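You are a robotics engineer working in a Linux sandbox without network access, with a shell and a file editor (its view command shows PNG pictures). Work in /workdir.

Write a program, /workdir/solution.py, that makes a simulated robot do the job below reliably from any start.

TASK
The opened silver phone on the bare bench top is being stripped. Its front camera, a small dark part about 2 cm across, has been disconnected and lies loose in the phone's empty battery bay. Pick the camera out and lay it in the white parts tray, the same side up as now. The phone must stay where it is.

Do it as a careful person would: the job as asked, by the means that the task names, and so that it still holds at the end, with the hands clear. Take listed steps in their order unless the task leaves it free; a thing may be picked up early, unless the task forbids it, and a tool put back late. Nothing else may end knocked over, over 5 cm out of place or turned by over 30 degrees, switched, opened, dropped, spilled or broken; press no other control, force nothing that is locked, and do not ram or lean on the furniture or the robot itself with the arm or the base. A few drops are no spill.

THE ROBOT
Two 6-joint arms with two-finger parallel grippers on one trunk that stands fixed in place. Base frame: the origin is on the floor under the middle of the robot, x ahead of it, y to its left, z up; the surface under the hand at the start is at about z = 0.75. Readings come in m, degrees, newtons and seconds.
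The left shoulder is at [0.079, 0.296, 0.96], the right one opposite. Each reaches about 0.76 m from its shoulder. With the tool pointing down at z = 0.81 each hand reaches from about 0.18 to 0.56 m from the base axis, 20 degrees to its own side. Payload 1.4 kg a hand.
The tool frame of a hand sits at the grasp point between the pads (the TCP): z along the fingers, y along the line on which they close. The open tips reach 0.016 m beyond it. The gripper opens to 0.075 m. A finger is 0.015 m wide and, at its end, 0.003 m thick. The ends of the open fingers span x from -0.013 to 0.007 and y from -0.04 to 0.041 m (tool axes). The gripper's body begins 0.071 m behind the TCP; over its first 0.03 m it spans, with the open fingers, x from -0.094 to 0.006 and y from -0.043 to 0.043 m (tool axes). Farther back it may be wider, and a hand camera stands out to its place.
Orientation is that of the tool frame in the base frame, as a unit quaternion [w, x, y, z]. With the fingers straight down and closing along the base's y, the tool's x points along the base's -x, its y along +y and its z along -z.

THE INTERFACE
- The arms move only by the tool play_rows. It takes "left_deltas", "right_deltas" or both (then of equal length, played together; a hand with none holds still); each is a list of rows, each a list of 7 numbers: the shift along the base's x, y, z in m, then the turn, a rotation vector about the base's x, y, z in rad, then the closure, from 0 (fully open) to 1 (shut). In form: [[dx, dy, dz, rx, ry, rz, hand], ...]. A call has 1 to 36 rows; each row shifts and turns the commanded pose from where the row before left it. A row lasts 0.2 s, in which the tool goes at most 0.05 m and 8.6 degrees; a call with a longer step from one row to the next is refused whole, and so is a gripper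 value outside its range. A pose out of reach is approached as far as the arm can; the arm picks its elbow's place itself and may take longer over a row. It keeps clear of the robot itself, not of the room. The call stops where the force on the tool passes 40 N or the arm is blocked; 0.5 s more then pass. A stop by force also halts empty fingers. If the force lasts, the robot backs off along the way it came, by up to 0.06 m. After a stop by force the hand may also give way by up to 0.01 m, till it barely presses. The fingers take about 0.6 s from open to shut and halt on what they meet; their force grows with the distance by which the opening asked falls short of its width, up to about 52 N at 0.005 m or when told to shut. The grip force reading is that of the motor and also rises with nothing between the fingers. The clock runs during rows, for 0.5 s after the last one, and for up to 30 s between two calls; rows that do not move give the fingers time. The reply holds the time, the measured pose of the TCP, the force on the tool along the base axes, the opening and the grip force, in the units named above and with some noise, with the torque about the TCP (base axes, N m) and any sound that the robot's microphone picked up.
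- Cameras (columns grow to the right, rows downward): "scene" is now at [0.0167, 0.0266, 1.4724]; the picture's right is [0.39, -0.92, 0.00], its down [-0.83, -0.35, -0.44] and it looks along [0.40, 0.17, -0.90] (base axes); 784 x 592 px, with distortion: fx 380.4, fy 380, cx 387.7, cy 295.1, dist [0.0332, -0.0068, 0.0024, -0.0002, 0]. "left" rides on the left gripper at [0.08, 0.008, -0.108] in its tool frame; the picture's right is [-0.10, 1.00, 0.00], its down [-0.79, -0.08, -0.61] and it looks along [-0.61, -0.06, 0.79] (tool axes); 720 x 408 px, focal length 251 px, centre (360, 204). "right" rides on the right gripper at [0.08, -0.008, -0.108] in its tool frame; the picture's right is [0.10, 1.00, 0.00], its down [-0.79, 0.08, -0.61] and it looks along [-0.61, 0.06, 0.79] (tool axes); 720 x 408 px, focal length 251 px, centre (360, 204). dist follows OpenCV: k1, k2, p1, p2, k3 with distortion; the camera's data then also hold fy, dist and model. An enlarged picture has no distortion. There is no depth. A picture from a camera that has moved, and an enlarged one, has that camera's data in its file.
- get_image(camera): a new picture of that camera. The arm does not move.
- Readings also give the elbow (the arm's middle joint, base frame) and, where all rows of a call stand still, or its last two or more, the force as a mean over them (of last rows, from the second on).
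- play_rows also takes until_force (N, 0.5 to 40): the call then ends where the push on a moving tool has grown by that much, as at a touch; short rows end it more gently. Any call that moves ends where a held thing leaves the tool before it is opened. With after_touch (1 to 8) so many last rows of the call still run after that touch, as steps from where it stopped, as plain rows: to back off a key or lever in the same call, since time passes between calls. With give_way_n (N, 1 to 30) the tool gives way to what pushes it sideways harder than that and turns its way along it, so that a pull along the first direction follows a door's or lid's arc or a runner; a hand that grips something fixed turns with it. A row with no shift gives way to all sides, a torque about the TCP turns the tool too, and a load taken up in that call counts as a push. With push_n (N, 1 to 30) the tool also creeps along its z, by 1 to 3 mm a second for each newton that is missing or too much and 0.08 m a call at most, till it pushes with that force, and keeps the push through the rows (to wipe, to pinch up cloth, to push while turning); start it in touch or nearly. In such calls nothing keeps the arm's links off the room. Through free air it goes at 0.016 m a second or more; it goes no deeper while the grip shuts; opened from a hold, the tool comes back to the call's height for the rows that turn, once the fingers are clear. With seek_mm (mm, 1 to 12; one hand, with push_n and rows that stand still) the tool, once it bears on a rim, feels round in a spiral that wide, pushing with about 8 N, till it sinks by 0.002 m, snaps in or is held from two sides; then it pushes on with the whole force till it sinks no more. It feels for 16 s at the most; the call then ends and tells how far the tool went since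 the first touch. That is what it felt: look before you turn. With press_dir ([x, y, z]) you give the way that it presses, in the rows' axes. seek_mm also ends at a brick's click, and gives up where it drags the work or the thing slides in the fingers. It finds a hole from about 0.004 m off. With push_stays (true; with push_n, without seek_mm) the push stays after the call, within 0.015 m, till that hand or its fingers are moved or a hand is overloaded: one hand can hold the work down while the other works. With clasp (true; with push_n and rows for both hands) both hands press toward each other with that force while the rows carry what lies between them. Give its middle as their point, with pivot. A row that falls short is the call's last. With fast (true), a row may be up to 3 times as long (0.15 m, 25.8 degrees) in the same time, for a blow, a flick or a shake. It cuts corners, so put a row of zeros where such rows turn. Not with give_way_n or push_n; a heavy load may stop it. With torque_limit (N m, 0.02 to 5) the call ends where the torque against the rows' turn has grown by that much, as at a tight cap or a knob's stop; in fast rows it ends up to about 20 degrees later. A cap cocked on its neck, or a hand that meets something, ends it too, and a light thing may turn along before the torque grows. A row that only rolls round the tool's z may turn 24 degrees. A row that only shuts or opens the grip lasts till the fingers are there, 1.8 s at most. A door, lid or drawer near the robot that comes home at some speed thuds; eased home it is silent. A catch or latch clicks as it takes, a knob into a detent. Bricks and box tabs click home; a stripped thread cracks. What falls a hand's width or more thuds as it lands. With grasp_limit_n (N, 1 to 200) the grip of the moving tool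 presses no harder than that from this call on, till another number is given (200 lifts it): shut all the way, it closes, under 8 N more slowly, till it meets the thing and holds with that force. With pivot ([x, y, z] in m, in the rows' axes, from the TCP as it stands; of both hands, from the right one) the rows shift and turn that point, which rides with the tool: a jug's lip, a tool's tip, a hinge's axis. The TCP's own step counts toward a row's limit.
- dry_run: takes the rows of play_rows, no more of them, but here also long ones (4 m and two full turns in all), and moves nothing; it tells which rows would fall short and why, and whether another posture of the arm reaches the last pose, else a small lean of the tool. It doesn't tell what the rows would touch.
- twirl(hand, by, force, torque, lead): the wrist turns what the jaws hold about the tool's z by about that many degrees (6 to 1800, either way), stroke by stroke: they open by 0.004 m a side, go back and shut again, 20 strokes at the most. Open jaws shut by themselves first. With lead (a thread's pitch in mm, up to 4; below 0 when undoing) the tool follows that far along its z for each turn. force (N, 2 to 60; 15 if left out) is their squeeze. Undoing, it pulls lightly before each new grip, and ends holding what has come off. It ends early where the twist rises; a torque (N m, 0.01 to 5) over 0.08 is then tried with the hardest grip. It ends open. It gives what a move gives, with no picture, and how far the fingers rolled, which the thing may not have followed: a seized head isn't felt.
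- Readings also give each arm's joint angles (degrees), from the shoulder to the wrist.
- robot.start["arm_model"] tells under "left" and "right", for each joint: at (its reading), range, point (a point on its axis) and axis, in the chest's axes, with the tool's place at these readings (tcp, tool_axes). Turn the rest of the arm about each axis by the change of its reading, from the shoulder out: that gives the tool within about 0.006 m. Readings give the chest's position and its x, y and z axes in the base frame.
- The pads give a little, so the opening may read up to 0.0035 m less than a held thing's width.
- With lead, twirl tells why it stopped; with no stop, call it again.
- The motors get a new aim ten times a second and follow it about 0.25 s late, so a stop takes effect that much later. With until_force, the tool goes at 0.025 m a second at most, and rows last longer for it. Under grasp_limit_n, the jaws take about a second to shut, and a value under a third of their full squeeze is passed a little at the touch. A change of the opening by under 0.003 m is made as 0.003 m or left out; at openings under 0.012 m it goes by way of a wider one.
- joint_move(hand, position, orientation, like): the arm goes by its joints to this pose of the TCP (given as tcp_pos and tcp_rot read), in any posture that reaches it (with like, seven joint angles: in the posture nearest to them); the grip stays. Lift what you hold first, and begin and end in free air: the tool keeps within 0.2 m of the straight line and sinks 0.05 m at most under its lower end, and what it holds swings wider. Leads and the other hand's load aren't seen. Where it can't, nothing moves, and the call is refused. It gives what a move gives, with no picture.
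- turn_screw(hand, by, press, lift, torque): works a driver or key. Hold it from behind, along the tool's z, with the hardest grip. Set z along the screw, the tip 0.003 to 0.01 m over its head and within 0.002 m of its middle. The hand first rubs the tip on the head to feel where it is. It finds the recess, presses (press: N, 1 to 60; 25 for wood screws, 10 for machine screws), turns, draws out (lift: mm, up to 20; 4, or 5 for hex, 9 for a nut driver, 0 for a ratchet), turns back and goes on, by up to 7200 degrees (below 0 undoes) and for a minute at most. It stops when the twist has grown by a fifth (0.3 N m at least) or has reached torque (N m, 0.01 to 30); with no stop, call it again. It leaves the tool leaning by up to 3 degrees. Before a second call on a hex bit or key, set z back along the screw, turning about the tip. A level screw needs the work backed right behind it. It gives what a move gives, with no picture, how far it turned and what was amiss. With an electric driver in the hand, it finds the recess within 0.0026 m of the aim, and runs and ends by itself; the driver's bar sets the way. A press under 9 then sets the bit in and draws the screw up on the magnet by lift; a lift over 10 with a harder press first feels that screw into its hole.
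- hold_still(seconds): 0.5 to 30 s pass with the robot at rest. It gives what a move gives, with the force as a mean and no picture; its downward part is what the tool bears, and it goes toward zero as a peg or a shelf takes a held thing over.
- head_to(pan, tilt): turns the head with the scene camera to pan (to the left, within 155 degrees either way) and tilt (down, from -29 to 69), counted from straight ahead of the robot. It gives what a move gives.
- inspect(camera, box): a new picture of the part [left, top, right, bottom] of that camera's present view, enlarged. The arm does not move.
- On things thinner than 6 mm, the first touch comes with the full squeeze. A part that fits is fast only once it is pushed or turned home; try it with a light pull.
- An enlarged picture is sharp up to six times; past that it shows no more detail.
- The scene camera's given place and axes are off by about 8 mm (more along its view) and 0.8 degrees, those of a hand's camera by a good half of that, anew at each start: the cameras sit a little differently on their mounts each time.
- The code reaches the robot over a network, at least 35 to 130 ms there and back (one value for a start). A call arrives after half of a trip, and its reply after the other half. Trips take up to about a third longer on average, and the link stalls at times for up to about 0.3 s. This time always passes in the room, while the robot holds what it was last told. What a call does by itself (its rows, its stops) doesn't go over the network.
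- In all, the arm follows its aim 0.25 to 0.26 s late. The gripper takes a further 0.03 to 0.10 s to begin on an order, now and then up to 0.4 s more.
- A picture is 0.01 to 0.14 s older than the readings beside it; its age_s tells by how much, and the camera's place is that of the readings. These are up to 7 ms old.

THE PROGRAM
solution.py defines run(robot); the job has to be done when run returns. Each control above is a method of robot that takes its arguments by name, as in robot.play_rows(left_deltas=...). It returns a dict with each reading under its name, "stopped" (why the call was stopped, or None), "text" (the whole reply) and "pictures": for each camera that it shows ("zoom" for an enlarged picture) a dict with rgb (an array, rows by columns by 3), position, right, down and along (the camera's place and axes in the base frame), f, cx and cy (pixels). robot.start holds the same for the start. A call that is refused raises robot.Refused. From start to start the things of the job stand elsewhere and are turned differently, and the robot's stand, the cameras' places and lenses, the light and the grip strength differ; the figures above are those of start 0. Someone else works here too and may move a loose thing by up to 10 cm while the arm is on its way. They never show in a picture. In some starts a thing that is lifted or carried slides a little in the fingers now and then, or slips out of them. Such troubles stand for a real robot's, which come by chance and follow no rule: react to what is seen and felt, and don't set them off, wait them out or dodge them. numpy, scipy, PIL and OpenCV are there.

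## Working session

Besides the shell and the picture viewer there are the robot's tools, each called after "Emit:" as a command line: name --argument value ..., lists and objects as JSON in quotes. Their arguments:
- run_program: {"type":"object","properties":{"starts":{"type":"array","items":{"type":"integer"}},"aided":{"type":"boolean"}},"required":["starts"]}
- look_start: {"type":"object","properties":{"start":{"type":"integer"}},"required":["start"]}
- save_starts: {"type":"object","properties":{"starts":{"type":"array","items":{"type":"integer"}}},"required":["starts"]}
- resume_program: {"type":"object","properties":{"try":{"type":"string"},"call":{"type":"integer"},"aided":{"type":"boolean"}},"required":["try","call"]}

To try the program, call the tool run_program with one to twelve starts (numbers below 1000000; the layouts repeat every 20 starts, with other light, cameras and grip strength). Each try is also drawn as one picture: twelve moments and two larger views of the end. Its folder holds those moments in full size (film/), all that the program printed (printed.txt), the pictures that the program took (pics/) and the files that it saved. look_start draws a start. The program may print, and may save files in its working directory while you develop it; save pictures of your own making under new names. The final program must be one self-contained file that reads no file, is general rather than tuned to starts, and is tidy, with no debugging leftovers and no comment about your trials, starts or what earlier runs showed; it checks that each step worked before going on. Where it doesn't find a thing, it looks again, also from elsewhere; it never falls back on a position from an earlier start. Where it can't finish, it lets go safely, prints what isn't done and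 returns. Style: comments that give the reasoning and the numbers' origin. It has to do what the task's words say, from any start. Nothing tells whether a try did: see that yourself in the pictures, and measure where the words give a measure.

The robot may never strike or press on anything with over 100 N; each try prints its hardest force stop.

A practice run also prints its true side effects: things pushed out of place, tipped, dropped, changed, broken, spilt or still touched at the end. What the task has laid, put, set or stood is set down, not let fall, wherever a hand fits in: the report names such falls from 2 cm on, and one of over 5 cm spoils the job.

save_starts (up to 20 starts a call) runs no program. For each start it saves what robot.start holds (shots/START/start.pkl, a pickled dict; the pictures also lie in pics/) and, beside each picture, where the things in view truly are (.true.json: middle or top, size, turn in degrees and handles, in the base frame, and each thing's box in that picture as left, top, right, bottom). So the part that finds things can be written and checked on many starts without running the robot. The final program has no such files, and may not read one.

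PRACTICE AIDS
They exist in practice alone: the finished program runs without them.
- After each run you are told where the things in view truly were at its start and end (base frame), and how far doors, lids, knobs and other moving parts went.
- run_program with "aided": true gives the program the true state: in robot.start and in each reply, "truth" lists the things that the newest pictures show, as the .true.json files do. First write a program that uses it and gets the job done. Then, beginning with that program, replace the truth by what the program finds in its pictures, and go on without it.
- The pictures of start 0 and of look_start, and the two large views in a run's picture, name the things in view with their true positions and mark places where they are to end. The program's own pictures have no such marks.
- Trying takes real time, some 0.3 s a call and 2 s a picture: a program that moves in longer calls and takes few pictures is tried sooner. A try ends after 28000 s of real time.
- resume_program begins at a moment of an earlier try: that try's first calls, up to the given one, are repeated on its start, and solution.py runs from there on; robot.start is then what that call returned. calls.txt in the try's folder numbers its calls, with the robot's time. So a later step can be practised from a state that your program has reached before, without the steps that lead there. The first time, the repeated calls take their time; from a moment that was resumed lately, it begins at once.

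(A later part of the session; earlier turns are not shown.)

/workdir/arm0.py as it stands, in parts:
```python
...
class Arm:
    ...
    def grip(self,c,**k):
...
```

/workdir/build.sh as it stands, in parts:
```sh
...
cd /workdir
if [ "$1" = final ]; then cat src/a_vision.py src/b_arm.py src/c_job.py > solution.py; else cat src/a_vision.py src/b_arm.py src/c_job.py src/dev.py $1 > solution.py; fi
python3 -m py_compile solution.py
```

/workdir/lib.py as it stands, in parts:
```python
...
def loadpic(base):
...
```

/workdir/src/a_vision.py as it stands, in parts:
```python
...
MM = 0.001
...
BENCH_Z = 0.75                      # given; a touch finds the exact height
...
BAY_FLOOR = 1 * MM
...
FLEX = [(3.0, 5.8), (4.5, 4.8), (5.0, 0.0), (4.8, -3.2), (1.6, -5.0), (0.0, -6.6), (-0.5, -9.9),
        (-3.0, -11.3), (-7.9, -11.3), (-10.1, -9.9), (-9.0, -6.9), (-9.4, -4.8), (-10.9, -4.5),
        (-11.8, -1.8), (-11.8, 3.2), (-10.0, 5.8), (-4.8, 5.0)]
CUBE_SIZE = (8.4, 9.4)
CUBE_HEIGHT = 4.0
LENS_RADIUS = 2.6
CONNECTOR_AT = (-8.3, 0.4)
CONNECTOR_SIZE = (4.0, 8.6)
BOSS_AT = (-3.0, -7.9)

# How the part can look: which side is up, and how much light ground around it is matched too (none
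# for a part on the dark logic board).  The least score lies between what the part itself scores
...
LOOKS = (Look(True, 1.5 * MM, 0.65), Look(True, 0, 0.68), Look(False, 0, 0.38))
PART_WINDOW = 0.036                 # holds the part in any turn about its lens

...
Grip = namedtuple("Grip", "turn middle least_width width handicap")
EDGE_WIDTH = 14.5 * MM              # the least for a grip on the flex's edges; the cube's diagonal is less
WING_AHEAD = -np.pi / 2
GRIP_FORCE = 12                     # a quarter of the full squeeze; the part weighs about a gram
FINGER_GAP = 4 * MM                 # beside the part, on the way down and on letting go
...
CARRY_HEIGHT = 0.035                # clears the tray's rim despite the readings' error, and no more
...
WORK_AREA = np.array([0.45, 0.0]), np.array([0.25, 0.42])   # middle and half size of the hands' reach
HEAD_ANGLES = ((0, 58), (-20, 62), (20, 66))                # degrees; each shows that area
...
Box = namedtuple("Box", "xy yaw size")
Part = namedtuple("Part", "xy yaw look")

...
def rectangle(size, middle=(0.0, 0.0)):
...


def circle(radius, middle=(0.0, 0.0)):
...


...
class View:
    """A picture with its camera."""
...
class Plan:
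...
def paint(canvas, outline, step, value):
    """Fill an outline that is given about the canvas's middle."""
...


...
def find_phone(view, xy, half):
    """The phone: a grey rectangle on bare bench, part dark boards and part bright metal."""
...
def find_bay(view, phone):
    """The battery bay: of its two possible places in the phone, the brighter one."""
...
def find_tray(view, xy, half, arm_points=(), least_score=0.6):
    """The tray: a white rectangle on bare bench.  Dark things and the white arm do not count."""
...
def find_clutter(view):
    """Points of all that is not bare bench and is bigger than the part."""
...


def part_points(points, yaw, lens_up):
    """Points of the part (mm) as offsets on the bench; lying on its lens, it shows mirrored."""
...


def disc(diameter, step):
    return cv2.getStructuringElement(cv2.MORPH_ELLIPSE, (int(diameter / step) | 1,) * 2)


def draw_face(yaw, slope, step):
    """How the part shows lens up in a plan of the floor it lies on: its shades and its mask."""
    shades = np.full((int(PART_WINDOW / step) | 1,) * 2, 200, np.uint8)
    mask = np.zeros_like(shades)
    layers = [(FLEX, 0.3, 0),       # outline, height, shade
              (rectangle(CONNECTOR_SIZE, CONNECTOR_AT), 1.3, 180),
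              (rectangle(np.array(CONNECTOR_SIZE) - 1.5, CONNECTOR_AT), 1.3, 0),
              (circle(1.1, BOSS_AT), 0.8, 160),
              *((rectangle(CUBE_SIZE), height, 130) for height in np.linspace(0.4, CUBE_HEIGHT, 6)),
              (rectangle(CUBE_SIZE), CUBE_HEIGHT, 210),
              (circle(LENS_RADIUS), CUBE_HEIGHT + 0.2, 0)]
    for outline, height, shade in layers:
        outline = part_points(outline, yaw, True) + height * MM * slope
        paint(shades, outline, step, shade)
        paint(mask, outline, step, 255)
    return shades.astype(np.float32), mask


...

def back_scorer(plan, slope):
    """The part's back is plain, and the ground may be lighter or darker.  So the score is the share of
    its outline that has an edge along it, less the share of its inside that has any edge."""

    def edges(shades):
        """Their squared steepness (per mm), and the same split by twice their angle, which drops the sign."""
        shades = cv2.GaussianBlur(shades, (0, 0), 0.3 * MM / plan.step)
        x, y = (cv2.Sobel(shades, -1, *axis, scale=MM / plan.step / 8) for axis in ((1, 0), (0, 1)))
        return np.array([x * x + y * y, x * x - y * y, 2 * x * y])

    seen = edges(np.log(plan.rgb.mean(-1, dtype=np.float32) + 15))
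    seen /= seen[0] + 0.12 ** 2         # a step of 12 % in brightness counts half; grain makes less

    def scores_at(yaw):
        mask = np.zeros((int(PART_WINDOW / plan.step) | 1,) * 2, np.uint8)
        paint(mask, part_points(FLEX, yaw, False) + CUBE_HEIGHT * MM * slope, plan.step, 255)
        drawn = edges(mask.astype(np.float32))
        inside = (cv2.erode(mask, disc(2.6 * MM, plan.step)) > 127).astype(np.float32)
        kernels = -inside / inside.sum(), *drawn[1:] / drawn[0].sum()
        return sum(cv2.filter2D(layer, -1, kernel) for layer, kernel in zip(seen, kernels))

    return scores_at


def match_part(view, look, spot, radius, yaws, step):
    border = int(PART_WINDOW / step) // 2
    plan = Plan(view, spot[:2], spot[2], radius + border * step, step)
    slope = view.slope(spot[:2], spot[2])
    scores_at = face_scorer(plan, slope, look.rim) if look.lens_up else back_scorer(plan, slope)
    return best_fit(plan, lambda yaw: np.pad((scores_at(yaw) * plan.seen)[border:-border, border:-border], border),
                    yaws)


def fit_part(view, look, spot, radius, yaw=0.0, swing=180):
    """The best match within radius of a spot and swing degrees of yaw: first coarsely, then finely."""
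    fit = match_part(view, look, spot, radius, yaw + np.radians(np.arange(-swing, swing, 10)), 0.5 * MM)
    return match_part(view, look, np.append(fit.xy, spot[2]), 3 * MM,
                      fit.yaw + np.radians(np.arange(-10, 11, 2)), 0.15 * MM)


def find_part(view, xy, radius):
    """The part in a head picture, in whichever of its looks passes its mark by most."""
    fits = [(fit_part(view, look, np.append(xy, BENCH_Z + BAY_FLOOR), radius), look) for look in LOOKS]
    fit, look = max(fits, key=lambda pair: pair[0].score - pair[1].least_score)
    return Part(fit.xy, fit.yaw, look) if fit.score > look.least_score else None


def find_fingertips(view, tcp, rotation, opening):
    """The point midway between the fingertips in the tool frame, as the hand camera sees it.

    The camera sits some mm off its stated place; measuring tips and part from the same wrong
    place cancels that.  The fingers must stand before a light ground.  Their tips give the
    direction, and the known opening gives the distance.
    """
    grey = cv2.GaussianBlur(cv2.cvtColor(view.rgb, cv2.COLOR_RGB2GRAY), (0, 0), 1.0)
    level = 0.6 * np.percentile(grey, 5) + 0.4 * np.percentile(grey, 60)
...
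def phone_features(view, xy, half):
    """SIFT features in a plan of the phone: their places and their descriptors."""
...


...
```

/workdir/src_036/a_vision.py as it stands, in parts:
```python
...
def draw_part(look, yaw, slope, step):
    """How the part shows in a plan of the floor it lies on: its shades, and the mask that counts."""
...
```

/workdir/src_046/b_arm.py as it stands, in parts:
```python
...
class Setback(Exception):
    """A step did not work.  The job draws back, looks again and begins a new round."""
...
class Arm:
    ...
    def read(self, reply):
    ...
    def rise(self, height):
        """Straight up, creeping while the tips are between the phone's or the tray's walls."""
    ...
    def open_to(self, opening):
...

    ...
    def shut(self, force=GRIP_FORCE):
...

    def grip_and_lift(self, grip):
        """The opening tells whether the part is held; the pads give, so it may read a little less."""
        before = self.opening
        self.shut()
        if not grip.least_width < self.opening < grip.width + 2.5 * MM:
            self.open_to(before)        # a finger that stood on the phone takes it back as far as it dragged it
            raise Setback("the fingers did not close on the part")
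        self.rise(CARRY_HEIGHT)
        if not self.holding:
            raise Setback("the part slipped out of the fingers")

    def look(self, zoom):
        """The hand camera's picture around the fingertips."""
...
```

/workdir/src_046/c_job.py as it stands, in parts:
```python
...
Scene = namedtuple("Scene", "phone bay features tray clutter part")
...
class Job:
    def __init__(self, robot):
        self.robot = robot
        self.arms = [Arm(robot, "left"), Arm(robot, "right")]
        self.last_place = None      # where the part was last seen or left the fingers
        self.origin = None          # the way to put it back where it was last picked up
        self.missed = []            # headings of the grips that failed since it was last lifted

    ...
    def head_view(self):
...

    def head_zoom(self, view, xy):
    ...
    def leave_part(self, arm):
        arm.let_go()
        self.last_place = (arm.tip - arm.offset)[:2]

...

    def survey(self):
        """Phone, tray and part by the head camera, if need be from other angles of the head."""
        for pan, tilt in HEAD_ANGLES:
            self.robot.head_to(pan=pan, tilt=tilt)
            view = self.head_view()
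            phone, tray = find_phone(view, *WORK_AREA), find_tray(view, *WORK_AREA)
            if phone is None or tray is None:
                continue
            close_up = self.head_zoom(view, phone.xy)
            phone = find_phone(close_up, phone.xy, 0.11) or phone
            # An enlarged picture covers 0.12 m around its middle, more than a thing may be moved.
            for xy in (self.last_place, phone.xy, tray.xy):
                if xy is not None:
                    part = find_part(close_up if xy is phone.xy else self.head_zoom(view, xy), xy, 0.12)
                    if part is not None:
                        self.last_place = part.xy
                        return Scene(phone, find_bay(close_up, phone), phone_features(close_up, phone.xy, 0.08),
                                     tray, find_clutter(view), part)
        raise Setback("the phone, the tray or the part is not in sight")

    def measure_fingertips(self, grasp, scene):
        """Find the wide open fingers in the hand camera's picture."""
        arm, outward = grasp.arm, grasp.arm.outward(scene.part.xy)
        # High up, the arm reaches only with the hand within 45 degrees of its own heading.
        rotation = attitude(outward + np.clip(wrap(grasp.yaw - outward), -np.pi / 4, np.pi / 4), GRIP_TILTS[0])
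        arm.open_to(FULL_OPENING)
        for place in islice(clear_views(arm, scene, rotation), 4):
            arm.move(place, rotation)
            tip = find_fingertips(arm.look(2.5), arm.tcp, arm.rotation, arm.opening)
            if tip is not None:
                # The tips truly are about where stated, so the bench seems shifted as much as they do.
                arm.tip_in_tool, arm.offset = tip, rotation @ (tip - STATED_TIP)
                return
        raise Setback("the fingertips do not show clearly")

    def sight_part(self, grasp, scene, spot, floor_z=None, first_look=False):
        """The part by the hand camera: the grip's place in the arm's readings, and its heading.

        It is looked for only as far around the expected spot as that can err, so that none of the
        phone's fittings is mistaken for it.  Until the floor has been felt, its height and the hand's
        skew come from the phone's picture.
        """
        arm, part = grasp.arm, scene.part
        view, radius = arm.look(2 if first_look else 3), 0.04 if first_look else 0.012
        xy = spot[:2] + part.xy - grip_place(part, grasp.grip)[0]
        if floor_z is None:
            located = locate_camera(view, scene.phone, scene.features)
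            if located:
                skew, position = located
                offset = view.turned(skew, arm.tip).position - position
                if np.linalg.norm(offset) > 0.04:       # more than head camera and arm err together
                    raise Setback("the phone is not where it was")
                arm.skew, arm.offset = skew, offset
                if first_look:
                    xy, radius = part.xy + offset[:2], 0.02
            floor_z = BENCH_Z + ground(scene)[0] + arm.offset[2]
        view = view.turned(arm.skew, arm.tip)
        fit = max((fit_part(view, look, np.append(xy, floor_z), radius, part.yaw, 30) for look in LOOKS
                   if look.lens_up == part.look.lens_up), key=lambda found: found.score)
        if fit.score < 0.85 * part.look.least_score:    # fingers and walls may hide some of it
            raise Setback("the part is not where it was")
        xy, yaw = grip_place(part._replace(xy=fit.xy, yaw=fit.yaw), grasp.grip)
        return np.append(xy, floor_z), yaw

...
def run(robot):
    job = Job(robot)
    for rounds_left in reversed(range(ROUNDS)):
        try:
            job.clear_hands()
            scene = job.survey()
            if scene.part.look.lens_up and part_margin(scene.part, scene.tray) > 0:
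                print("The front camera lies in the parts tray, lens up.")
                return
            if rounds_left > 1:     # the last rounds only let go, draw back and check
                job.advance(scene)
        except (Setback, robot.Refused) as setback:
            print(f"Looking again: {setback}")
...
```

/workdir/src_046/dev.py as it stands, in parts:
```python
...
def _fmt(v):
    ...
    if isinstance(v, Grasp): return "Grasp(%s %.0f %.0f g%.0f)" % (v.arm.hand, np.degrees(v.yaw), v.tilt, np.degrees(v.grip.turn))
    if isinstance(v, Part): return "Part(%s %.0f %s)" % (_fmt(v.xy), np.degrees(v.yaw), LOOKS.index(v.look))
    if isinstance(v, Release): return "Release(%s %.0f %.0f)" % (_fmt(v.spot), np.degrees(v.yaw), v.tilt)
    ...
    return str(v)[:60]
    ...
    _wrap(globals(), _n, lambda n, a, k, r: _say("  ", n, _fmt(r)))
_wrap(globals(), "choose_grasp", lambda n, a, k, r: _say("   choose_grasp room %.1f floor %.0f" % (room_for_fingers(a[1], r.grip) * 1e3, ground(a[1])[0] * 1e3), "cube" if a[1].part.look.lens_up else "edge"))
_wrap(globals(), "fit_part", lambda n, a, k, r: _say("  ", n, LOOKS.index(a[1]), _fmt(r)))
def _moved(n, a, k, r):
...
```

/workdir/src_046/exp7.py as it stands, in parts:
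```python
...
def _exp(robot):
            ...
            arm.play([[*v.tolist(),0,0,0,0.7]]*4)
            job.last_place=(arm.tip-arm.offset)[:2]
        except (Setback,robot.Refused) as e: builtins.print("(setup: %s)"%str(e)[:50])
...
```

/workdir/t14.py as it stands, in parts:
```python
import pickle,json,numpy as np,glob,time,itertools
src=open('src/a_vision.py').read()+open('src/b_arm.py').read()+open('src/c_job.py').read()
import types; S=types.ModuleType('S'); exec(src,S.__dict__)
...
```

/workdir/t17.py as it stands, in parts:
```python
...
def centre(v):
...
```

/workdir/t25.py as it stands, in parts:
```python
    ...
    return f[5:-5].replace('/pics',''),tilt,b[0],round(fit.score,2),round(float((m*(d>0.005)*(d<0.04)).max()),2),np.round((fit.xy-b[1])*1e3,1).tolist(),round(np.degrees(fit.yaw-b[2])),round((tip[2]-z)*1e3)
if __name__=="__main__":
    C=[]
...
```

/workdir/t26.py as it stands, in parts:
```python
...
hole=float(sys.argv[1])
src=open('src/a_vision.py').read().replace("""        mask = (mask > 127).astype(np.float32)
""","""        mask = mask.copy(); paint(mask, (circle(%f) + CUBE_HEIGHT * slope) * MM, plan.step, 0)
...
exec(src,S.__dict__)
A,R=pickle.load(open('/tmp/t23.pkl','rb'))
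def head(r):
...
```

```bash
cd /workdir && python3 - <<'E'
p='src/a_vision.py'; s=open(p).read()
old=s[s.index("# How the part can look:"):s.index("PART_WINDOW =")]
new='''# Marks for a match, by whether the lens is up.  They lie between what the part itself scores in the
# head camera's picture (from 0.73 and 0.45 on) and what the phone's own fittings do (up to 0.56 and 0.31).
LEAST_SCORE = {True: 0.64, False: 0.38}
'''
s=s.replace(old,new)
s=s.replace('Part = namedtuple("Part", "xy yaw look")','Part = namedtuple("Part", "xy yaw lens_up")')
old=s[s.index("def disc("):s.index("def draw_face(")]
s=s.replace(old,"")
old=s[s.index("def draw_face("):s.index("def back_scorer(")]
new='''def draw_part(layers, yaw, lens_up, slope, step):
    """How layers of the part (outline, height, shade) show in a plan of the floor that it lies on."""
    canvas = np.zeros((int(PART_WINDOW / step) | 1,) * 2, np.uint8)
    for outline, height, shade in layers:
        paint(canvas, part_points(outline, yaw, lens_up) + height * MM * slope, step, shade)
    return canvas.astype(np.float32)


def face_scorer(plan, slope):
    """The mean of two normalised correlations with the drawn part: of all of it, which tells its turn,
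    and of the cube's top, which changes little when it leans.  Both leave out the lens's glint."""
    shades = np.log(plan.rgb.mean(-1, dtype=np.float32) + 15)       # logs tame the metal's glare
    shades -= shades.mean()
    face = [(FLEX, 0.3, 0),
            (rectangle(CONNECTOR_SIZE, CONNECTOR_AT), 1.3, 180),
            (rectangle(np.array(CONNECTOR_SIZE) - 1.5, CONNECTOR_AT), 1.3, 0),
            (circle(1.1, BOSS_AT), 0.8, 160),
            *((rectangle(CUBE_SIZE), height, 130) for height in np.linspace(0.4, CUBE_HEIGHT, 6)),
            (rectangle(CUBE_SIZE), CUBE_HEIGHT, 210),
            (circle(LENS_RADIUS), CUBE_HEIGHT + 0.2, 0)]
    glint = circle(0.55 * LENS_RADIUS), CUBE_HEIGHT, 0

    def correlate(layers, yaw):
        mask = draw_part([(outline, height, 255) for outline, height, _ in layers] + [glint],
                         yaw, True, slope, plan.step) > 127
        drawn = draw_part(face, yaw, True, slope, plan.step)
        drawn = mask * (drawn - drawn[mask].mean())
        weights = mask / np.float32(mask.sum())
        spread = cv2.filter2D(shades ** 2, -1, weights) - cv2.filter2D(shades, -1, weights) ** 2
        # The floor under the spread keeps faint stains on a blank surface from scoring.
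        return cv2.filter2D(shades, -1, drawn) / np.sqrt(np.maximum(spread, 0.05) * mask.sum() * np.sum(drawn ** 2))

    top_scores = correlate([(circle(min(CUBE_SIZE) / 2 - 0.3), CUBE_HEIGHT, 255)], 0)
    return lambda yaw: (top_scores + correlate(face, yaw)) / 2


'''
s=s.replace(old,new)
s=s.replace('''        mask = np.zeros((int(PART_WINDOW / plan.step) | 1,) * 2, np.uint8)
        paint(mask, part_points(FLEX, yaw, False) + CUBE_HEIGHT * MM * slope, plan.step, 255)
        drawn = edges(mask.astype(np.float32))
        inside = (cv2.erode(mask, disc(2.6 * MM, plan.step)) > 127).astype(np.float32)
''','''        shape = draw_part([(FLEX, CUBE_HEIGHT, 255)], yaw, False, slope, plan.step)
        drawn = edges(shape)
        inside = (cv2.erode(shape, edge_width) > 127).astype(np.float32)
''')
s=s.replace('''    seen /= seen[0] + 0.12 ** 2         # a step of 12 % in brightness counts half; grain makes less
''','''    seen /= seen[0] + 0.12 ** 2         # a step of 12 % in brightness counts half; grain makes less
    edge_width = cv2.getStructuringElement(cv2.MORPH_ELLIPSE, (int(2.6 * MM / plan.step) | 1,) * 2)
''')
s=s.replace("def match_part(view, look,","def match_part(view, lens_up,").replace("face_scorer(plan, slope, look.rim) if look.lens_up else back_scorer(plan, slope)","(face_scorer if lens_up else back_scorer)(plan, slope)")
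s=s.replace("def fit_part(view, look,","def fit_part(view, lens_up,").replace("match_part(view, look,","match_part(view, lens_up,")
old=s[s.index("def find_part("):s.index("def find_fingertips(")]
new='''def find_part(view, xy, radius):
    """The part in a head picture, lens up or else lens down; None if neither passes its mark."""
    for lens_up, least_score in LEAST_SCORE.items():
        fit = fit_part(view, lens_up, np.append(xy, BENCH_Z + BAY_FLOOR), radius)
        if fit.score > least_score:
            return Part(fit.xy, fit.yaw, lens_up)
    return None


'''
s=s.replace(old,new)
open(p,'w').write(s)
p='src/c_job.py'; s=open(p).read()
s=s.replace('''        fit = max((fit_part(view, look, np.append(xy, floor_z), radius, part.yaw, 30) for look in LOOKS
                   if look.lens_up == part.look.lens_up), key=lambda found: found.score)
        if fit.score < 0.85 * part.look.least_score:    # fingers and walls may hide some of it
''','''        fit = fit_part(view, part.lens_up, np.append(xy, floor_z), radius, part.yaw, 30)
        if fit.score < 0.85 * LEAST_SCORE[part.lens_up]:    # fingers and walls may hide some of it
''').replace(".look.lens_up",".lens_up")
open(p,'w').write(s)
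p='src/dev.py'; s=open(p).read()
s=s.replace("LOOKS.index(v.look)","0 if v.lens_up else 2").replace("LOOKS.index(a[1])","0 if a[1] else 2").replace(".look.lens_up",".lens_up")
open(p,'w').write(s)
E
grep -n "look\b\|LOOKS" src/a_vision.py src/b_arm.py src/c_job.py | cut -c1-110
cat > t27.py <<'E'
from t25 import *
A,R=pickle.load(open('/tmp/t23.pkl','rb'))
def head(r):
    v=S.View(loadpic(r[0])); c=centre(v)
    return [S.fit_part(v,up,c,0.115) for up in (True,False)]
if __name__=="__main__":
    H=Pool(2).map(head,R); true=np.array([r[1][1][0][2]>0.66 for r in R]); s=np.array([[x.score for x in h] for h in H])
    print('true',np.sort(s[true,0])[:8].round(2),'false',np.sort(s[~true,0])[-6:].round(2))
    for (f,t),h in zip(A,H):
        if t and t[2]>90 or (h[1].score>0.3 and h[0].score<0.64): print(f[5:-5].replace('/pics',''),t and t[2],'%.2f %.2f'%(h[0].score,h[1].score),end=' | ')
    print('back score of lens-up',np.sort(s[true,1])[-5:].round(2))
E
time python3 t27.py; awk '/=== DROP 1/{f=1} f' runs/047_start22/dev.txt | grep -B22 -A12 "did not close" | head -60 | sed -E 's/ +phone .*//' | cut -c1-130
```

```text
src/a_vision.py:6:touch.  The job is a loop of look, pick, carry and set down.  It ends when a look with both 
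src/b_arm.py:213:    def look(self, zoom):
src/c_job.py:234:            tip = find_fingertips(arm.look(2.5), arm.tcp, arm.rotation, arm.opening)
src/c_job.py:241:    def sight_part(self, grasp, scene, spot, floor_z=None, first_look=False):
src/c_job.py:249:        view, radius = arm.look(2 if first_look else 3), 0.04 if first_look else 0.012
src/c_job.py:259:                if first_look:
src/c_job.py:282:            spot, yaw = self.sight_part(grasp, scene, spot, first_look=height == HOVER_HEIGHT
   move l tip [476.7, 87.9, 763.8] lead [5.6, -2.5, 8.5] open 18.4 Fz 1.4 Fxy 1.7 t 211.1
   move l tip [475.7, 87.4, 761.0] lead [5.4, -3.0, 7.7] open 18.4 Fz 1.7 Fxy 0.6 t 211.9
  #193 inspect left camera [477.0, 84.0, 755.0] -91 t13
   locate_camera (R[0.2, -1.2, 3.2], [448.0, 15.3, 874.8])
   fit_part 0 Found([475.3, 87.7] 2 0.75)
   fit_part 1 Found([475.3, 87.9] 4 0.76)
sight_part tip-spot [-0.4, -0.6, 9.6] yaw 79 offset [-0.8, -13.0, 0.4]
   move l tip [474.9, 87.5, 758.4] lead [4.8, -3.4, 7.1] open 18.4 Fz 0.7 Fxy 0.1 t 213.4
   move l tip [473.5, 88.7, 756.2] lead [3.1, -2.6, 6.9] open 18.4 Fz 1.8 Fxy 0.8 t 214.3
   move l tip [472.3, 89.3, 752.2] lead [1.0, -1.8, 4.9] open 18.4 Fz 1.5 Fxy 4.3 t 215.1
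   move l tip [474.5, 89.2, 751.9] lead [1.7, -1.4, 6.6] open 18.4 Fz 0.8 Fxy 4.7 t 215.9
   move l tip [475.5, 88.7, 751.9] lead [2.2, -1.5, 8.6] open 18.4 Fz 1.8 Fxy 5.6 t 216.8
   move l tip [475.2, 87.6, 751.5] lead [2.0, -2.4, 10.2] open 18.4 Fz 4.3 Fxy 8.3 t 217.6
   move l tip [475.5, 88.0, 751.7] lead [2.3, -2.0, 8.4] open 18.4 Fz 3.7 Fxy 6.8 t 218.5
touch_down tip [475.5, 88.0, 751.7] open 18.4 grip 0.3
  #201 inspect left camera [478.0, 84.0, 755.0] -103 t13
   fit_part 0 Found([477.0, 87.5] -12 0.70)
   fit_part 1 Found([477.1, 87.7] -12 0.75)
sight_part tip-spot [-0.0, 1.6, 0.0] yaw 63 offset [-0.8, -13.0, 0.4]
== straddle 0.7517
shut tip [475.5, 88.1, 752.0] open 16.3 grip 15.7
open_to tip [475.9, 87.6, 751.8] open 17.3 grip 0.4
!! pick Setback('the fingers did not close on the part')
!! advance Setback('the fingers did not close on the part')
   move l tip [478.9, 85.3, 755.5] lead [3.0, -2.3, 3.7] open 17.3 Fz 1.2 Fxy 4.6 t 222.9
   move l tip [478.9, 85.2, 755.7] lead [4.5, -3.6, 1.9] open 17.3 Fz 0.4 Fxy 2.4 t 223.7
   move l tip [473.5, 87.4, 752.4] lead [0.6, -2.6, -3.4] open 17.3 Fz -0.1 Fxy 1.4 t 224.8
   move l tip [471.4, 89.2, 752.9] lead [-2.7, -0.9, -7.0] open 17.3 Fz -1.4 Fxy 3.9 t 225.6
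   move l tip [475.1, 87.6, 757.3] lead [-1.2, -1.7, -4.5] open 17.3 Fz -0.2 Fxy 1.2 t 226.5
   move l tip [474.8, 88.6, 757.8] lead [-2.0, -0.7, -6.1] open 17.3 Fz -0.9 Fxy 0.7 t 227.3
   move l tip [475.3, 88.5, 759.1] lead [-2.0, -0.3, -6.8] open 17.3 Fz -2.5 Fxy 2.0 t 228.2
   move l tip [475.5, 87.9, 761.3] lead [-2.1, -0.5, -6.6] open 17.3 Fz -2.9 Fxy 0.4 t 229.0
   move l tip [475.9, 88.3, 762.2] lead [-2.0, 0.1, -7.7] open 17.3 Fz -2.0 Fxy 1.6 t 229.8
   move l tip [475.1, 87.4, 785.4] lead [-2.7, -0.9, -9.1] open 17.3 Fz -1.8 Fxy 1.7 t 231.3
rise tip [475.1, 87.4, 785.4] open 17.3 grip 0.1
   move l tip [264.5, 309.4, 930.1] lead [4.5, -0.6, 0.1] open 17.3 Fz 0.1 Fxy 2.9 t 235.7Traceback (most recent call last):
  File "/workdir/t27.py", line 7, in <module>
    H=Pool(2).map(head,R); true=np.array([r[1][1][0][2]>0.66 for r in R]); s=np.array([[x.score for x in h] for h in H])
    return self._map_async(func, iterable, mapstar, chunksize).get()
           ~~~~~~~~~~~~~~~~~~~~~~~~~~~~~~~~~~~~~~~~~~~~~~~~~~~~~~~^^
    raise self._value
multiprocessing.pool.MaybeEncodingError: Error sending result: '[[Found(xy=array([ 0.42666785, -0.10641899]), yaw=np.float64(-0.8726646259971648), score=0.8675844963356883), Found(xy=array([ 0.53306785, -0.22531899]), yaw=np.float64(0.0), score=0.2085716426372528)], [Found(xy=array([0.54251994, 0.05688591]), yaw=np.float64(-0.6981317007977318), score=0.5255950360775579), Found(xy=array([0.52321994, 0.05733591]), yaw=np.float64(0.10471975511965978), score=0.26832225918769836)], [Found(xy=array([ 0.44692483, -0.08458423]), yaw=np.float64(-0.6981317007977318), score=0.8670577583727914), Found(xy=array([ 0.36992483, -0.06743423]), yaw=np.float64(-1.5707963267948966), score=0.210988387465477)], [Found(xy=array([0.48516482, 0.04991288]), yaw=np.float64(0.0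), score=0.8432221916826997), Found(xy=array([0.46581482, 0.01291288]), yaw=np.float64(-1.5707963267948966), score=0.1941579282283783)], [Found(xy=array([0.49146482, 0.01321288]), yaw=np.float64(-0.6632251157578452), score=0.526327132451589), Found(xy=array([0.46581482, 0.01291288]), yaw=np.float64(-1.5009831567151233), score=0.20313766598701477)], [Found(xy=array([ 0.4615392 , -0.20132337]), yaw=np.float64(-0.9075712110370514), score=0.8340223876748438), Found(xy=array([ 0.5039892 , -0.15867337]), yaw=np.float64(-1.2915436464758039), score=0.15209399163722992)], [Found(xy=array([0.43448395, 0.12232972]), yaw=np.float64(0.0), score=0.8683375386199672), Found(xy=array([0.42928395, 0.09227972]), yaw=np.float64(1.5707963267948966), score=0.261647492647171)], [Found(xy=array([0.44033395, 0.08597972]), yaw=np.float64(-0.6981317007977318), score=0.5225462841605528), Found(xy=array([0.38493395, 0.00212972]), yaw=np.float64(-1.186823891356144), score=0.8260519504547119)], [Found(xy=array([0.44018043, 0.08602012]), yaw=np.float64(-0.6981317007977318), score=0.5215457904689995), Found(xy=array([0.38498043, 0.00212012]), yaw=np.float64(-1.186823891356144), score=0.8336220979690552)], [Found(xy=array([0.48733591, 0.0897442 ]), yaw=np.float64(-0.03490658503988659), score=0.8432867560065074), Found(xy=array([0.48158591, 0.0598442 ]), yaw=np.float64(1.53588974175501), score=0.17640267312526703)], [Found(xy=array([0.49248591, 0.0532442 ]), yaw=np.float64(-0.6981317007977318), score=0.5437117165862644), Found(xy=array([0.48148591, 0.0993442 ]), yaw=np.float64(0.7330382858376184), score=0.6847248077392578)], [Found(xy=array([0.54096234, 0.064588  ]), yaw=np.float64(-1.2217304763960306), score=0.4597743888971948), Found(xy=array([0.48161234, 0.099238  ]), yaw=np.float64(0.7330382858376184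), score=0.676413357257843)], [Found(xy=array([0.4307394 , 0.11500595]), yaw=np.float64(0.0), score=0.8567779355202478), Found(xy=array([0.4260394 , 0.08480595]), yaw=np.float64(1.5707963267948966), score=0.2720572054386139)], [Found(xy=array([0.4284394 , 0.07980595]), yaw=np.float64(-0.20943951023931953), score=0.8469157817337138), Found(xy=array([0.3823394 , 0.08360595]), yaw=np.float64(1.7453292519943295), score=0.22320911288261414)], [Found(xy=array([0.42844273, 0.07984125]), yaw=np.float64(-0.20943951023931953), score=0.840668213456239), Found(xy=array([0.38229273, 0.07684125]), yaw=np.float64(-1.6057029118347832), score=0.20451757311820984)], [Found(xy=array([0.44033395, 0.08597972]), yaw=np.float64(-0.6981317007977318), score=0.5221615351335382), Found(xy=array([0.38493395, 0.00212972]), yaw=np.float64(-1.186823891356144), score=0.8320543766021729)], [Found(xy=array([0.44033395, 0.08597972]), yaw=np.float64(-0.6632251157578452), score=0.5234973314751403), Found(xy=array([0.42928395, 0.09232972]), yaw=np.float64(1.5707963267948966), score=0.2632477581501007)], [Found(xy=array([0.44033395, 0.08597972]), yaw=np.float64(-0.6981317007977318), score=0.5219426194672394), Found(xy=array([0.42928395, 0.09232972]), yaw=np.float64(1.5707963267948966), score=0.25983887910842896)], [Found(xy=array([0.44033395, 0.08597972]), yaw=np.float64(-0.6632251157578452), score=0.5222723124449139), Found(xy=array([0.42928395, 0.09232972]), yaw=np.float64(1.5707963267948966), score=0.2612376809120178)], [Found(xy=array([0.44033395, 0.08597972]), yaw=np.float64(-0.6632251157578452), score=0.5236700783217598), Found(xy=array([0.35728395, 0.22417972]), yaw=np.float64(-1.0471975511965976), score=0.8279003500938416)], [Found(xy=array([0.44033395, 0.08597972]), yaw=np.float64(-0.6632251157578452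), score=0.5238870407508226), Found(xy=array([0.35148395, 0.21807972]), yaw=np.float64(-0.9424777960769379), score=0.8242151737213135)], [Found(xy=array([0.44033395, 0.08597972]), yaw=np.float64(-0.6632251157578452), score=0.5226540599955098), Found(xy=array([0.42928395, 0.09232972]), yaw=np.float64(1.5707963267948966), score=0.2675211727619171)], [Found(xy=array([0.44033395, 0.08597972]), yaw=np.float64(-0.6632251157578452), score=0.5221670516610619), Found(xy=array([0.42928395, 0.09227972]), yaw=np.float64(1.5707963267948966), score=0.2667577266693115)], [Found(xy=array([0.44033395, 0.08597972]), yaw=np.float64(-0.6632251157578452), score=0.5234265746756106), Found(xy=array([0.42928395, 0.09232972]), yaw=np.float64(1.5707963267948966), score=0.26338040828704834)], [Found(xy=array([0.49598591, 0.0520442 ]), yaw=np.float64(1.5009831567151233), score=0.48923561131278864), Found(xy=array([0.48148591, 0.0993442 ]), yaw=np.float64(0.7330382858376184), score=0.6836418509483337)], [Found(xy=array([0.48737835, 0.04847786]), yaw=np.float64(-0.6981317007977318), score=0.5371627974315007), Found(xy=array([0.47587835, 0.09377786]), yaw=np.float64(0.6981317007977318), score=0.6962984204292297)], [Found(xy=array([0.50877603, 0.03763398]), yaw=np.float64(-1.4660765716752369), score=0.52947360438075), Found(xy=array([0.47022603, 0.08868398]), yaw=np.float64(0.7330382858376184), score=0.6783570647239685)], [Found(xy=array([0.47803954, 0.03890049]), yaw=np.float64(-0.6632251157578452), score=0.5294685601784198), Found(xy=array([0.46648954, 0.08470049]), yaw=np.float64(0.7330382858376184), score=0.6484774947166443)], [Found(xy=array([0.47469537, 0.03430022]), yaw=np.float64(-0.6632251157578452), score=0.5331518062660656), Found(xy=array([0.46239537, 0.07945022]), yaw=np.float64(0.7330382858376184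), score=0.6698306798934937)], [Found(xy=array([0.47040563, 0.02891832]), yaw=np.float64(-0.6283185307179586), score=0.5350777642078426), Found(xy=array([0.45840563, 0.07441832]), yaw=np.float64(0.7330382858376184), score=0.6449470520019531)]]'. Reason: 'PicklingError("Can't pickle <class 'S.Found'>: import of module 'S' failed")'

real	5m20.057s
user	10m25.450s
sys	0m3.510s
```

```bash
cd /workdir && python3 - <<'E'
p='src/a_vision.py'; s=open(p).read()
s=s.replace("""CUBE_SIZE = (8.4, 9.4)
""","""CUBE_SIZE = (8.4, 9.4)
""")
s=s.replace("""EDGE_WIDTH = 14.5 * MM              # the least for a grip on the flex's edges; the cube's diagonal is less
""","""EDGE_WIDTH = 14.5 * MM              # the least for a grip on the flex's edges; the cube's diagonal is less
FLEX_WIDTH = 16.3 * MM              # what such a grip reads when it is square
""")
open(p,'w').write(s)
p='src/b_arm.py'; s=open(p).read()
old=s[s.index("    def grip_and_lift("):s.index("        self.rise(CARRY_HEIGHT)\n        if not self.holding")]
new='''    def grip_and_lift(self, grip):
        """The opening tells whether the part is held; a leaning one may be caught by its flex."""
        before = self.opening
        self.shut()
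        if not (grip.least_width < self.opening < grip.width + 2.5 * MM or abs(self.opening - FLEX_WIDTH) < 1 * MM):
            # A finger that stood on the phone takes it back as far as it dragged it.
            self.open_to(max(before, self.opening + 2 * FINGER_GAP))
            raise Setback("the fingers did not close on the part")
'''
s=s.replace(old,new); open(p,'w').write(s)
p='src/c_job.py'; s=open(p).read()
old=s[s.index("    def survey("):s.index("    def measure_fingertips(")]
new='''    def survey(self):
        """Phone, tray and part by the head camera, or None.

        An enlarged picture covers 0.12 m around its middle.  The likely places are tried from each
        angle of the head before the bench around the phone is.
        """
        for far, (pan, tilt) in product((False, True), HEAD_ANGLES):
            self.robot.head_to(pan=pan, tilt=tilt)
            view = self.head_view()
            phone, tray = find_phone(view, *WORK_AREA), find_tray(view, *WORK_AREA)
            if phone is None or tray is None:
                continue
            close_up = self.head_zoom(view, phone.xy)
            phone = find_phone(close_up, phone.xy, 0.11) or phone
            for xy in circle(0.15, phone.xy)[::4] if far else (*self.last_place, phone.xy, tray.xy):
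                part = find_part(close_up if xy is phone.xy else self.head_zoom(view, xy), xy, 0.12)
                if part is not None:
                    self.last_place = [part.xy]
                    return Scene(phone, find_bay(close_up, phone), phone_features(close_up, phone.xy, 0.08),
                                 tray, find_clutter(view), part)
        return None

'''
s=s.replace(old,new)
s=s.replace("self.last_place = None      # where the part was last seen or left the fingers","self.last_place = []        # where the part was last seen or left the fingers, once it has been")
s=s.replace("self.last_place = (arm.tip - arm.offset)[:2]","self.last_place = [(arm.tip - arm.offset)[:2]]")
s=s.replace("""            scene = job.survey()
            if scene.part""","""            scene = job.survey()
            if scene is None:
                print("The phone, the tray or the part is nowhere in sight.")
                break
            if scene.part""")
open(p,'w').write(s)
E
sed -i 's/job.last_place=(arm.tip-arm.offset)\[:2\]/job.last_place=[(arm.tip-arm.offset)[:2]]/' src/exp7.py
sed -i 's/return \[S.fit_part(v,up,c,0.115) for up in (True,False)\]/return [S.fit_part(v,up,c,0.115).score for up in (True,False)]/; s/s=np.array(\[\[x.score for x in h\] for h in H\])/s=np.array(H)/; s/h\[\([01]\)\].score/h[\1]/g' t27.py
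./build.sh src/exp7.py; time python3 t27.py 2>&1 | cut -c1-1500
```

```text
true [0.73 0.74 0.75 0.76 0.76 0.77 0.78 0.79] false [0.54 0.54 0.54 0.54 0.54 0.54]
020_start41/059 None 0.52 0.83 | 020_start41/060 None 0.52 0.83 | 020_start42/066 None 0.54 0.68 | 020_start42/067 None 0.46 0.68 | 023_start41/062 180 0.52 0.83 | 029_start41/275 180 0.52 0.26 | 029_start41/453 180 0.52 0.26 | 029_start41/630 180 0.52 0.26 | 030_start41/280 180 0.52 0.83 | 030_start41/451 180 0.52 0.82 | 030_start41/458 180 0.52 0.27 | 032_start42/067 180 0.49 0.68 | 032_start42/141 180 0.54 0.70 | 032_start42/208 180 0.53 0.68 | 032_start42/250 180 0.53 0.65 | 032_start42/294 180 0.53 0.67 | 032_start42/335 180 0.54 0.64 | 032_start42/377 180 0.51 0.72 | 032_start42/452 180 0.53 0.17 | 032_start42/532 180 0.53 0.19 | 032_start42/573 180 0.52 0.17 | 033_start44/130 180 0.51 0.28 | 033_start44/224 180 0.51 0.28 | 033_start44/235 180 0.51 0.27 | 034_start42/122 180 0.54 0.63 | 034_start42/274 180 0.54 0.68 | 036_start30/273 180 0.46 0.87 | 037_start104/098 None 0.51 0.31 | 041_start25/313 180 0.83 0.26 | 041_start25/438 180 0.86 0.27 | 041_start25/514 180 0.83 0.29 | 041_start25/519 180 0.83 0.27 | 041_start25/558 180 0.54 0.77 | 041_start25/636 180 0.54 0.26 | 041_start30/245 176 0.53 0.72 | 045_start30/295 179 0.50 0.70 | 046_start25/638 180 0.53 0.25 | back score of lens-up [0.29 0.29 0.29 0.3  0.34]
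real	4m46.531s
user	9m24.597s
sys	0m3.110s
```

Emit:
run_program --starts '[21,22,27,35]' --aided true

```text
start 21: the program ran to its end; ended at 824 s after 840 calls; force stops 0; side effects: none; picture: runs/048_start21/film.png
truly, at the start (base frame, m): front camera middle [0.426, 0.099, 0.753], turned -90.0 degrees; white parts tray top [0.337, -0.108, 0.753], turned -27.0 degrees; opened phone middle [0.43, 0.09, 0.753], turned -90.0 degrees; parts tray middle [0.337, -0.108, 0.757], turned -27.0 degrees; speaker module middle [0.38, 0.07, 0.753], turned -90.0 degrees; logic board middle [0.439, 0.082, 0.753], turned -90.0 degrees; rear camera middle [0.491, 0.07, 0.753], turned -90.0 degrees; fan rotor middle [0.547, 0.46, 1.156], turned to -0.2 degrees (shut 0.0, open 360.0); tweezer arm middle [0.709, -0.136, 0.792], turned to 3.2 degrees (shut 0.0, open 3.0)
truly, at the end (base frame, m): front camera middle [0.319, -0.125, 0.756], turned -158.0 degrees; white parts tray top [0.321, -0.122, 0.753], turned -28.0 degrees; opened phone middle [0.431, 0.084, 0.753], turned -90.0 degrees; parts tray middle [0.321, -0.122, 0.757], turned -28.0 degrees; speaker module middle [0.38, 0.065, 0.753], turned -90.0 degrees; logic board middle [0.44, 0.075, 0.753], turned -90.0 degrees; table fan middle [0.551, 0.524, 0.935], turned -90.0 degrees; fan rotor middle [0.547, 0.46, 1.156], turned to -0.2 degrees (shut 0.0, open 360.0); rear camera middle [0.491, 0.063, 0.753], turned -90.0 degrees; tilting fan head middle [0.547, 0.489, 1.157], turned to -0.0 degrees (shut 0.0, open 30.0); speaker module middle [0.649, 0.256, 0.8], turned -85.0 degrees; opened phone middle [0.697, 0.28, 0.8], turned -85.0 degrees
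truly, parts that move: fan rotor turns from 0 (shut) to 360 (open) degrees: -0.2 at the start, -0.2 to -0.2 on the way, -0.2 at the end; tweezer arm turns from 0 (shut) to 3 (open) degrees: 3.2 at the start, 3.2 to 3.2 on the way, 3.2 at the end; tilting fan head turns from 0 (shut) to 30 (open) degrees: -0 at the start, -0 to -0 on the way, -0 at the end; fan dial turns from 0 (shut) to 120 (open) degrees: 0 at the start, 0 to 0 on the way, 0 at the end
0 [-74, -101] z2 t180 y-90 -> [] OK t0 305 ph 0.0
1 [2, 44] z2 t0 y2 -> [] OK t0 74 ph 0.0
2 [-10, 10] z3 t0 y7 -> [] OK t0 79 ph 3.0
3 [-30, 13] z3 t0 y266 -> [] OK t0 79 ph 0.0
4 [12, 43] z2 t0 y0 -> ['part is out of reach'] OK t0 84 ph 1.0

start 22: the program ran to its end; ended at 493 s after 450 calls; force stops 0; side effects: front camera tipped; picture: runs/048_start22/film.png
truly, at the start (base frame, m): front camera middle [0.476, 0.099, 0.753], turned -90.0 degrees; white parts tray top [0.451, -0.092, 0.753], turned 121.0 degrees; opened phone middle [0.48, 0.09, 0.753], turned -90.0 degrees; speaker module middle [0.43, 0.07, 0.753], turned -90.0 degrees; logic board middle [0.489, 0.082, 0.753], turned -90.0 degrees; parts tray middle [0.451, -0.092, 0.757], turned 121.0 degrees; rear camera middle [0.541, 0.07, 0.753], turned -90.0 degrees
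truly, at the end (base frame, m): front camera middle [0.381, 0.205, 0.752], turned 42.0 degrees; white parts tray top [0.451, -0.092, 0.753], turned 121.0 degrees; opened phone middle [0.48, 0.09, 0.753], turned -90.0 degrees; phone screw middle [0.418, 0.08, 0.753], turned -90.0 degrees; speaker module middle [0.43, 0.07, 0.753], turned -90.0 degrees; parts tray middle [0.451, -0.092, 0.757], turned 121.0 degrees; phone screw middle [0.449, 0.077, 0.753], turned -90.0 degrees; logic board middle [0.49, 0.082, 0.753], turned -90.0 degrees; table fan middle [0.601, 0.524, 0.935], turned -90.0 degrees; fan rotor middle [0.597, 0.46, 1.156], turned to -0.2 degrees (shut 0.0, open 360.0); tilting fan head middle [0.597, 0.489, 1.157], turned to -0.0 degrees (shut 0.0, open 30.0)
truly, parts that move: fan rotor turns from 0 (shut) to 360 (open) degrees: -0.2 at the start, -0.2 to -0.2 on the way, -0.2 at the end; tilting fan head turns from 0 (shut) to 30 (open) degrees: -0 at the start, -0 to -0 on the way, -0 at the end; tweezer arm turns from 0 (shut) to 3 (open) degrees: 3.2 at the start, 3.2 to 3.2 on the way, 3.2 at the end; fan dial turns from 0 (shut) to 120 (open) degrees: 0 at the start, 0 to 0 on the way, 0 at the end
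0 [-18, -53] z2 t180 y181 -> ['part is not where it w', 'fingers did not close ', 'part is not where it w', 'part is not where it w', 'part is not where it w', 'part is not where it w'] FAIL t180 403 ph 0.0

start 27: the program ran to its end; ended at 372 s after 397 calls; force stops 0; side effects: none; picture: runs/048_start27/film.png
truly, at the start (base frame, m): front camera middle [0.476, 0.149, 0.753], turned -90.0 degrees; white parts tray top [0.45, -0.088, 0.753], turned 84.0 degrees; opened phone middle [0.48, 0.14, 0.753], turned -90.0 degrees; parts tray middle [0.45, -0.088, 0.757], turned 84.0 degrees; speaker module middle [0.43, 0.12, 0.753], turned -90.0 degrees; logic board middle [0.489, 0.132, 0.753], turned -90.0 degrees; fan dial middle [0.566, 0.581, 0.951], turned to 0.0 degrees (shut 0.0, open 120.0); fan rotor middle [0.597, 0.51, 1.156], turned to -0.2 degrees (shut 0.0, open 360.0); tilting fan head middle [0.597, 0.539, 1.157], turned to -0.0 degrees (shut 0.0, open 30.0); table fan middle [0.601, 0.574, 0.935], turned -90.0 degrees
truly, at the end (base frame, m): front camera middle [0.461, -0.113, 0.756], turned 134.0 degrees; white parts tray top [0.453, -0.091, 0.753], turned 85.0 degrees; opened phone middle [0.48, 0.139, 0.753], turned -90.0 degrees; speaker module middle [0.43, 0.12, 0.753], turned -90.0 degrees; logic board middle [0.489, 0.131, 0.753], turned -90.0 degrees; parts tray middle [0.453, -0.091, 0.757], turned 85.0 degrees; table fan middle [0.601, 0.574, 0.935], turned -90.0 degrees; speaker module middle [0.699, 0.306, 0.8], turned -85.0 degrees; fan rotor middle [0.597, 0.51, 1.156], turned to -0.2 degrees (shut 0.0, open 360.0)
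truly, parts that move: fan dial turns from 0 (shut) to 120 (open) degrees: 0 at the start, 0 to 0 on the way, 0 at the end; fan rotor turns from 0 (shut) to 360 (open) degrees: -0.2 at the start, -0.2 to -0.2 on the way, -0.2 at the end; tilting fan head turns from 0 (shut) to 30 (open) degrees: -0 at the start, -0 to -0 on the way, -0 at the end; tweezer arm turns from 0 (shut) to 3 (open) degrees: 3.2 at the start, 3.2 to 3.2 on the way, 3.2 at the end
(setup: the fingers did not close on the part)
0 [-98, 61] z2 t180 y58 -> [] OK t0 188 ph 0.0
1 [-5, 2] z3 t0 y-6 -> [] OK t0 81 ph 0.0
(setup: neither hand reaches the part)
2 [-19, -252] z6 t0 y224 -> [] OK t0 5 ph 0.0
(setup: neither hand reaches the part)
3 [-19, -252] z6 t0 y224 -> [] OK t0 5 ph 0.0
(setup: neither hand reaches the part)
4 [-19, -252] z6 t0 y224 -> [] OK t0 5 ph 0.0

start 35: the program ran to its end; ended at 766 s after 784 calls; force stops 0; side effects: none; picture: runs/048_start35/film.png
truly, at the start (base frame, m): front camera middle [0.476, 0.149, 0.753], turned -90.0 degrees; white parts tray top [0.413, -0.14, 0.753], turned -9.0 degrees; opened phone middle [0.48, 0.14, 0.753], turned -90.0 degrees; speaker module middle [0.43, 0.12, 0.753], turned -90.0 degrees; logic board middle [0.49, 0.132, 0.753], turned -90.0 degrees; parts tray middle [0.413, -0.14, 0.757], turned -9.0 degrees; rear camera middle [0.541, 0.12, 0.753], turned -90.0 degrees; speaker module middle [0.699, 0.306, 0.8], turned -85.0 degrees; opened phone middle [0.747, 0.33, 0.8], turned -85.0 degrees; logic board middle [0.757, 0.322, 0.799], turned -85.0 degrees; opened phone middle [0.759, 0.327, 0.793], turned -82.0 degrees
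truly, at the end (base frame, m): front camera middle [0.423, -0.146, 0.756], turned -137.0 degrees; white parts tray top [0.418, -0.144, 0.753], turned -10.0 degrees; opened phone middle [0.479, 0.142, 0.753], turned -90.0 degrees; parts tray middle [0.418, -0.144, 0.757], turned -10.0 degrees; speaker module middle [0.429, 0.122, 0.753], turned -90.0 degrees; logic board middle [0.488, 0.133, 0.753], turned -90.0 degrees; rear camera middle [0.54, 0.122, 0.753], turned -90.0 degrees; table fan middle [0.601, 0.574, 0.935], turned -90.0 degrees; fan rotor middle [0.597, 0.509, 1.156], turned to -0.2 degrees (shut 0.0, open 360.0)
truly, parts that move: fan rotor turns from 0 (shut) to 360 (open) degrees: -0.2 at the start, -0.2 to -0.2 on the way, -0.2 at the end; tweezer arm turns from 0 (shut) to 3 (open) degrees: 3.2 at the start, 3.2 to 3.2 on the way, 3.2 at the end; fan dial turns from 0 (shut) to 120 (open) degrees: 0 at the start, 0 to 0 on the way, 0 at the end; right folding leg turns from 0 (shut) to 102 (open) degrees: 0.1 at the start, 0.1 to 0.1 on the way, 0.1 at the end; cross screwdriver swivel turns from 0 (shut) to 360 (open) degrees: -1.6 at the start, -1.6 to -1.6 on the way, -1.6 at the end
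0 [-9, -31] z9 t9 y35 -> [] OK t0 75 ph 2.0
1 [-48, -201] z2 t0 y-7 -> [] OK t0 83 ph 0.0
2 [-50, -190] z2 t0 y64 -> [] OK t0 79 ph 0.0
3 [14, 17] z3 t0 y66 -> [] OK t0 87 ph 0.0
4 [21, -58] z2 t180 y13 -> [] OK t0 224 ph 0.0
```

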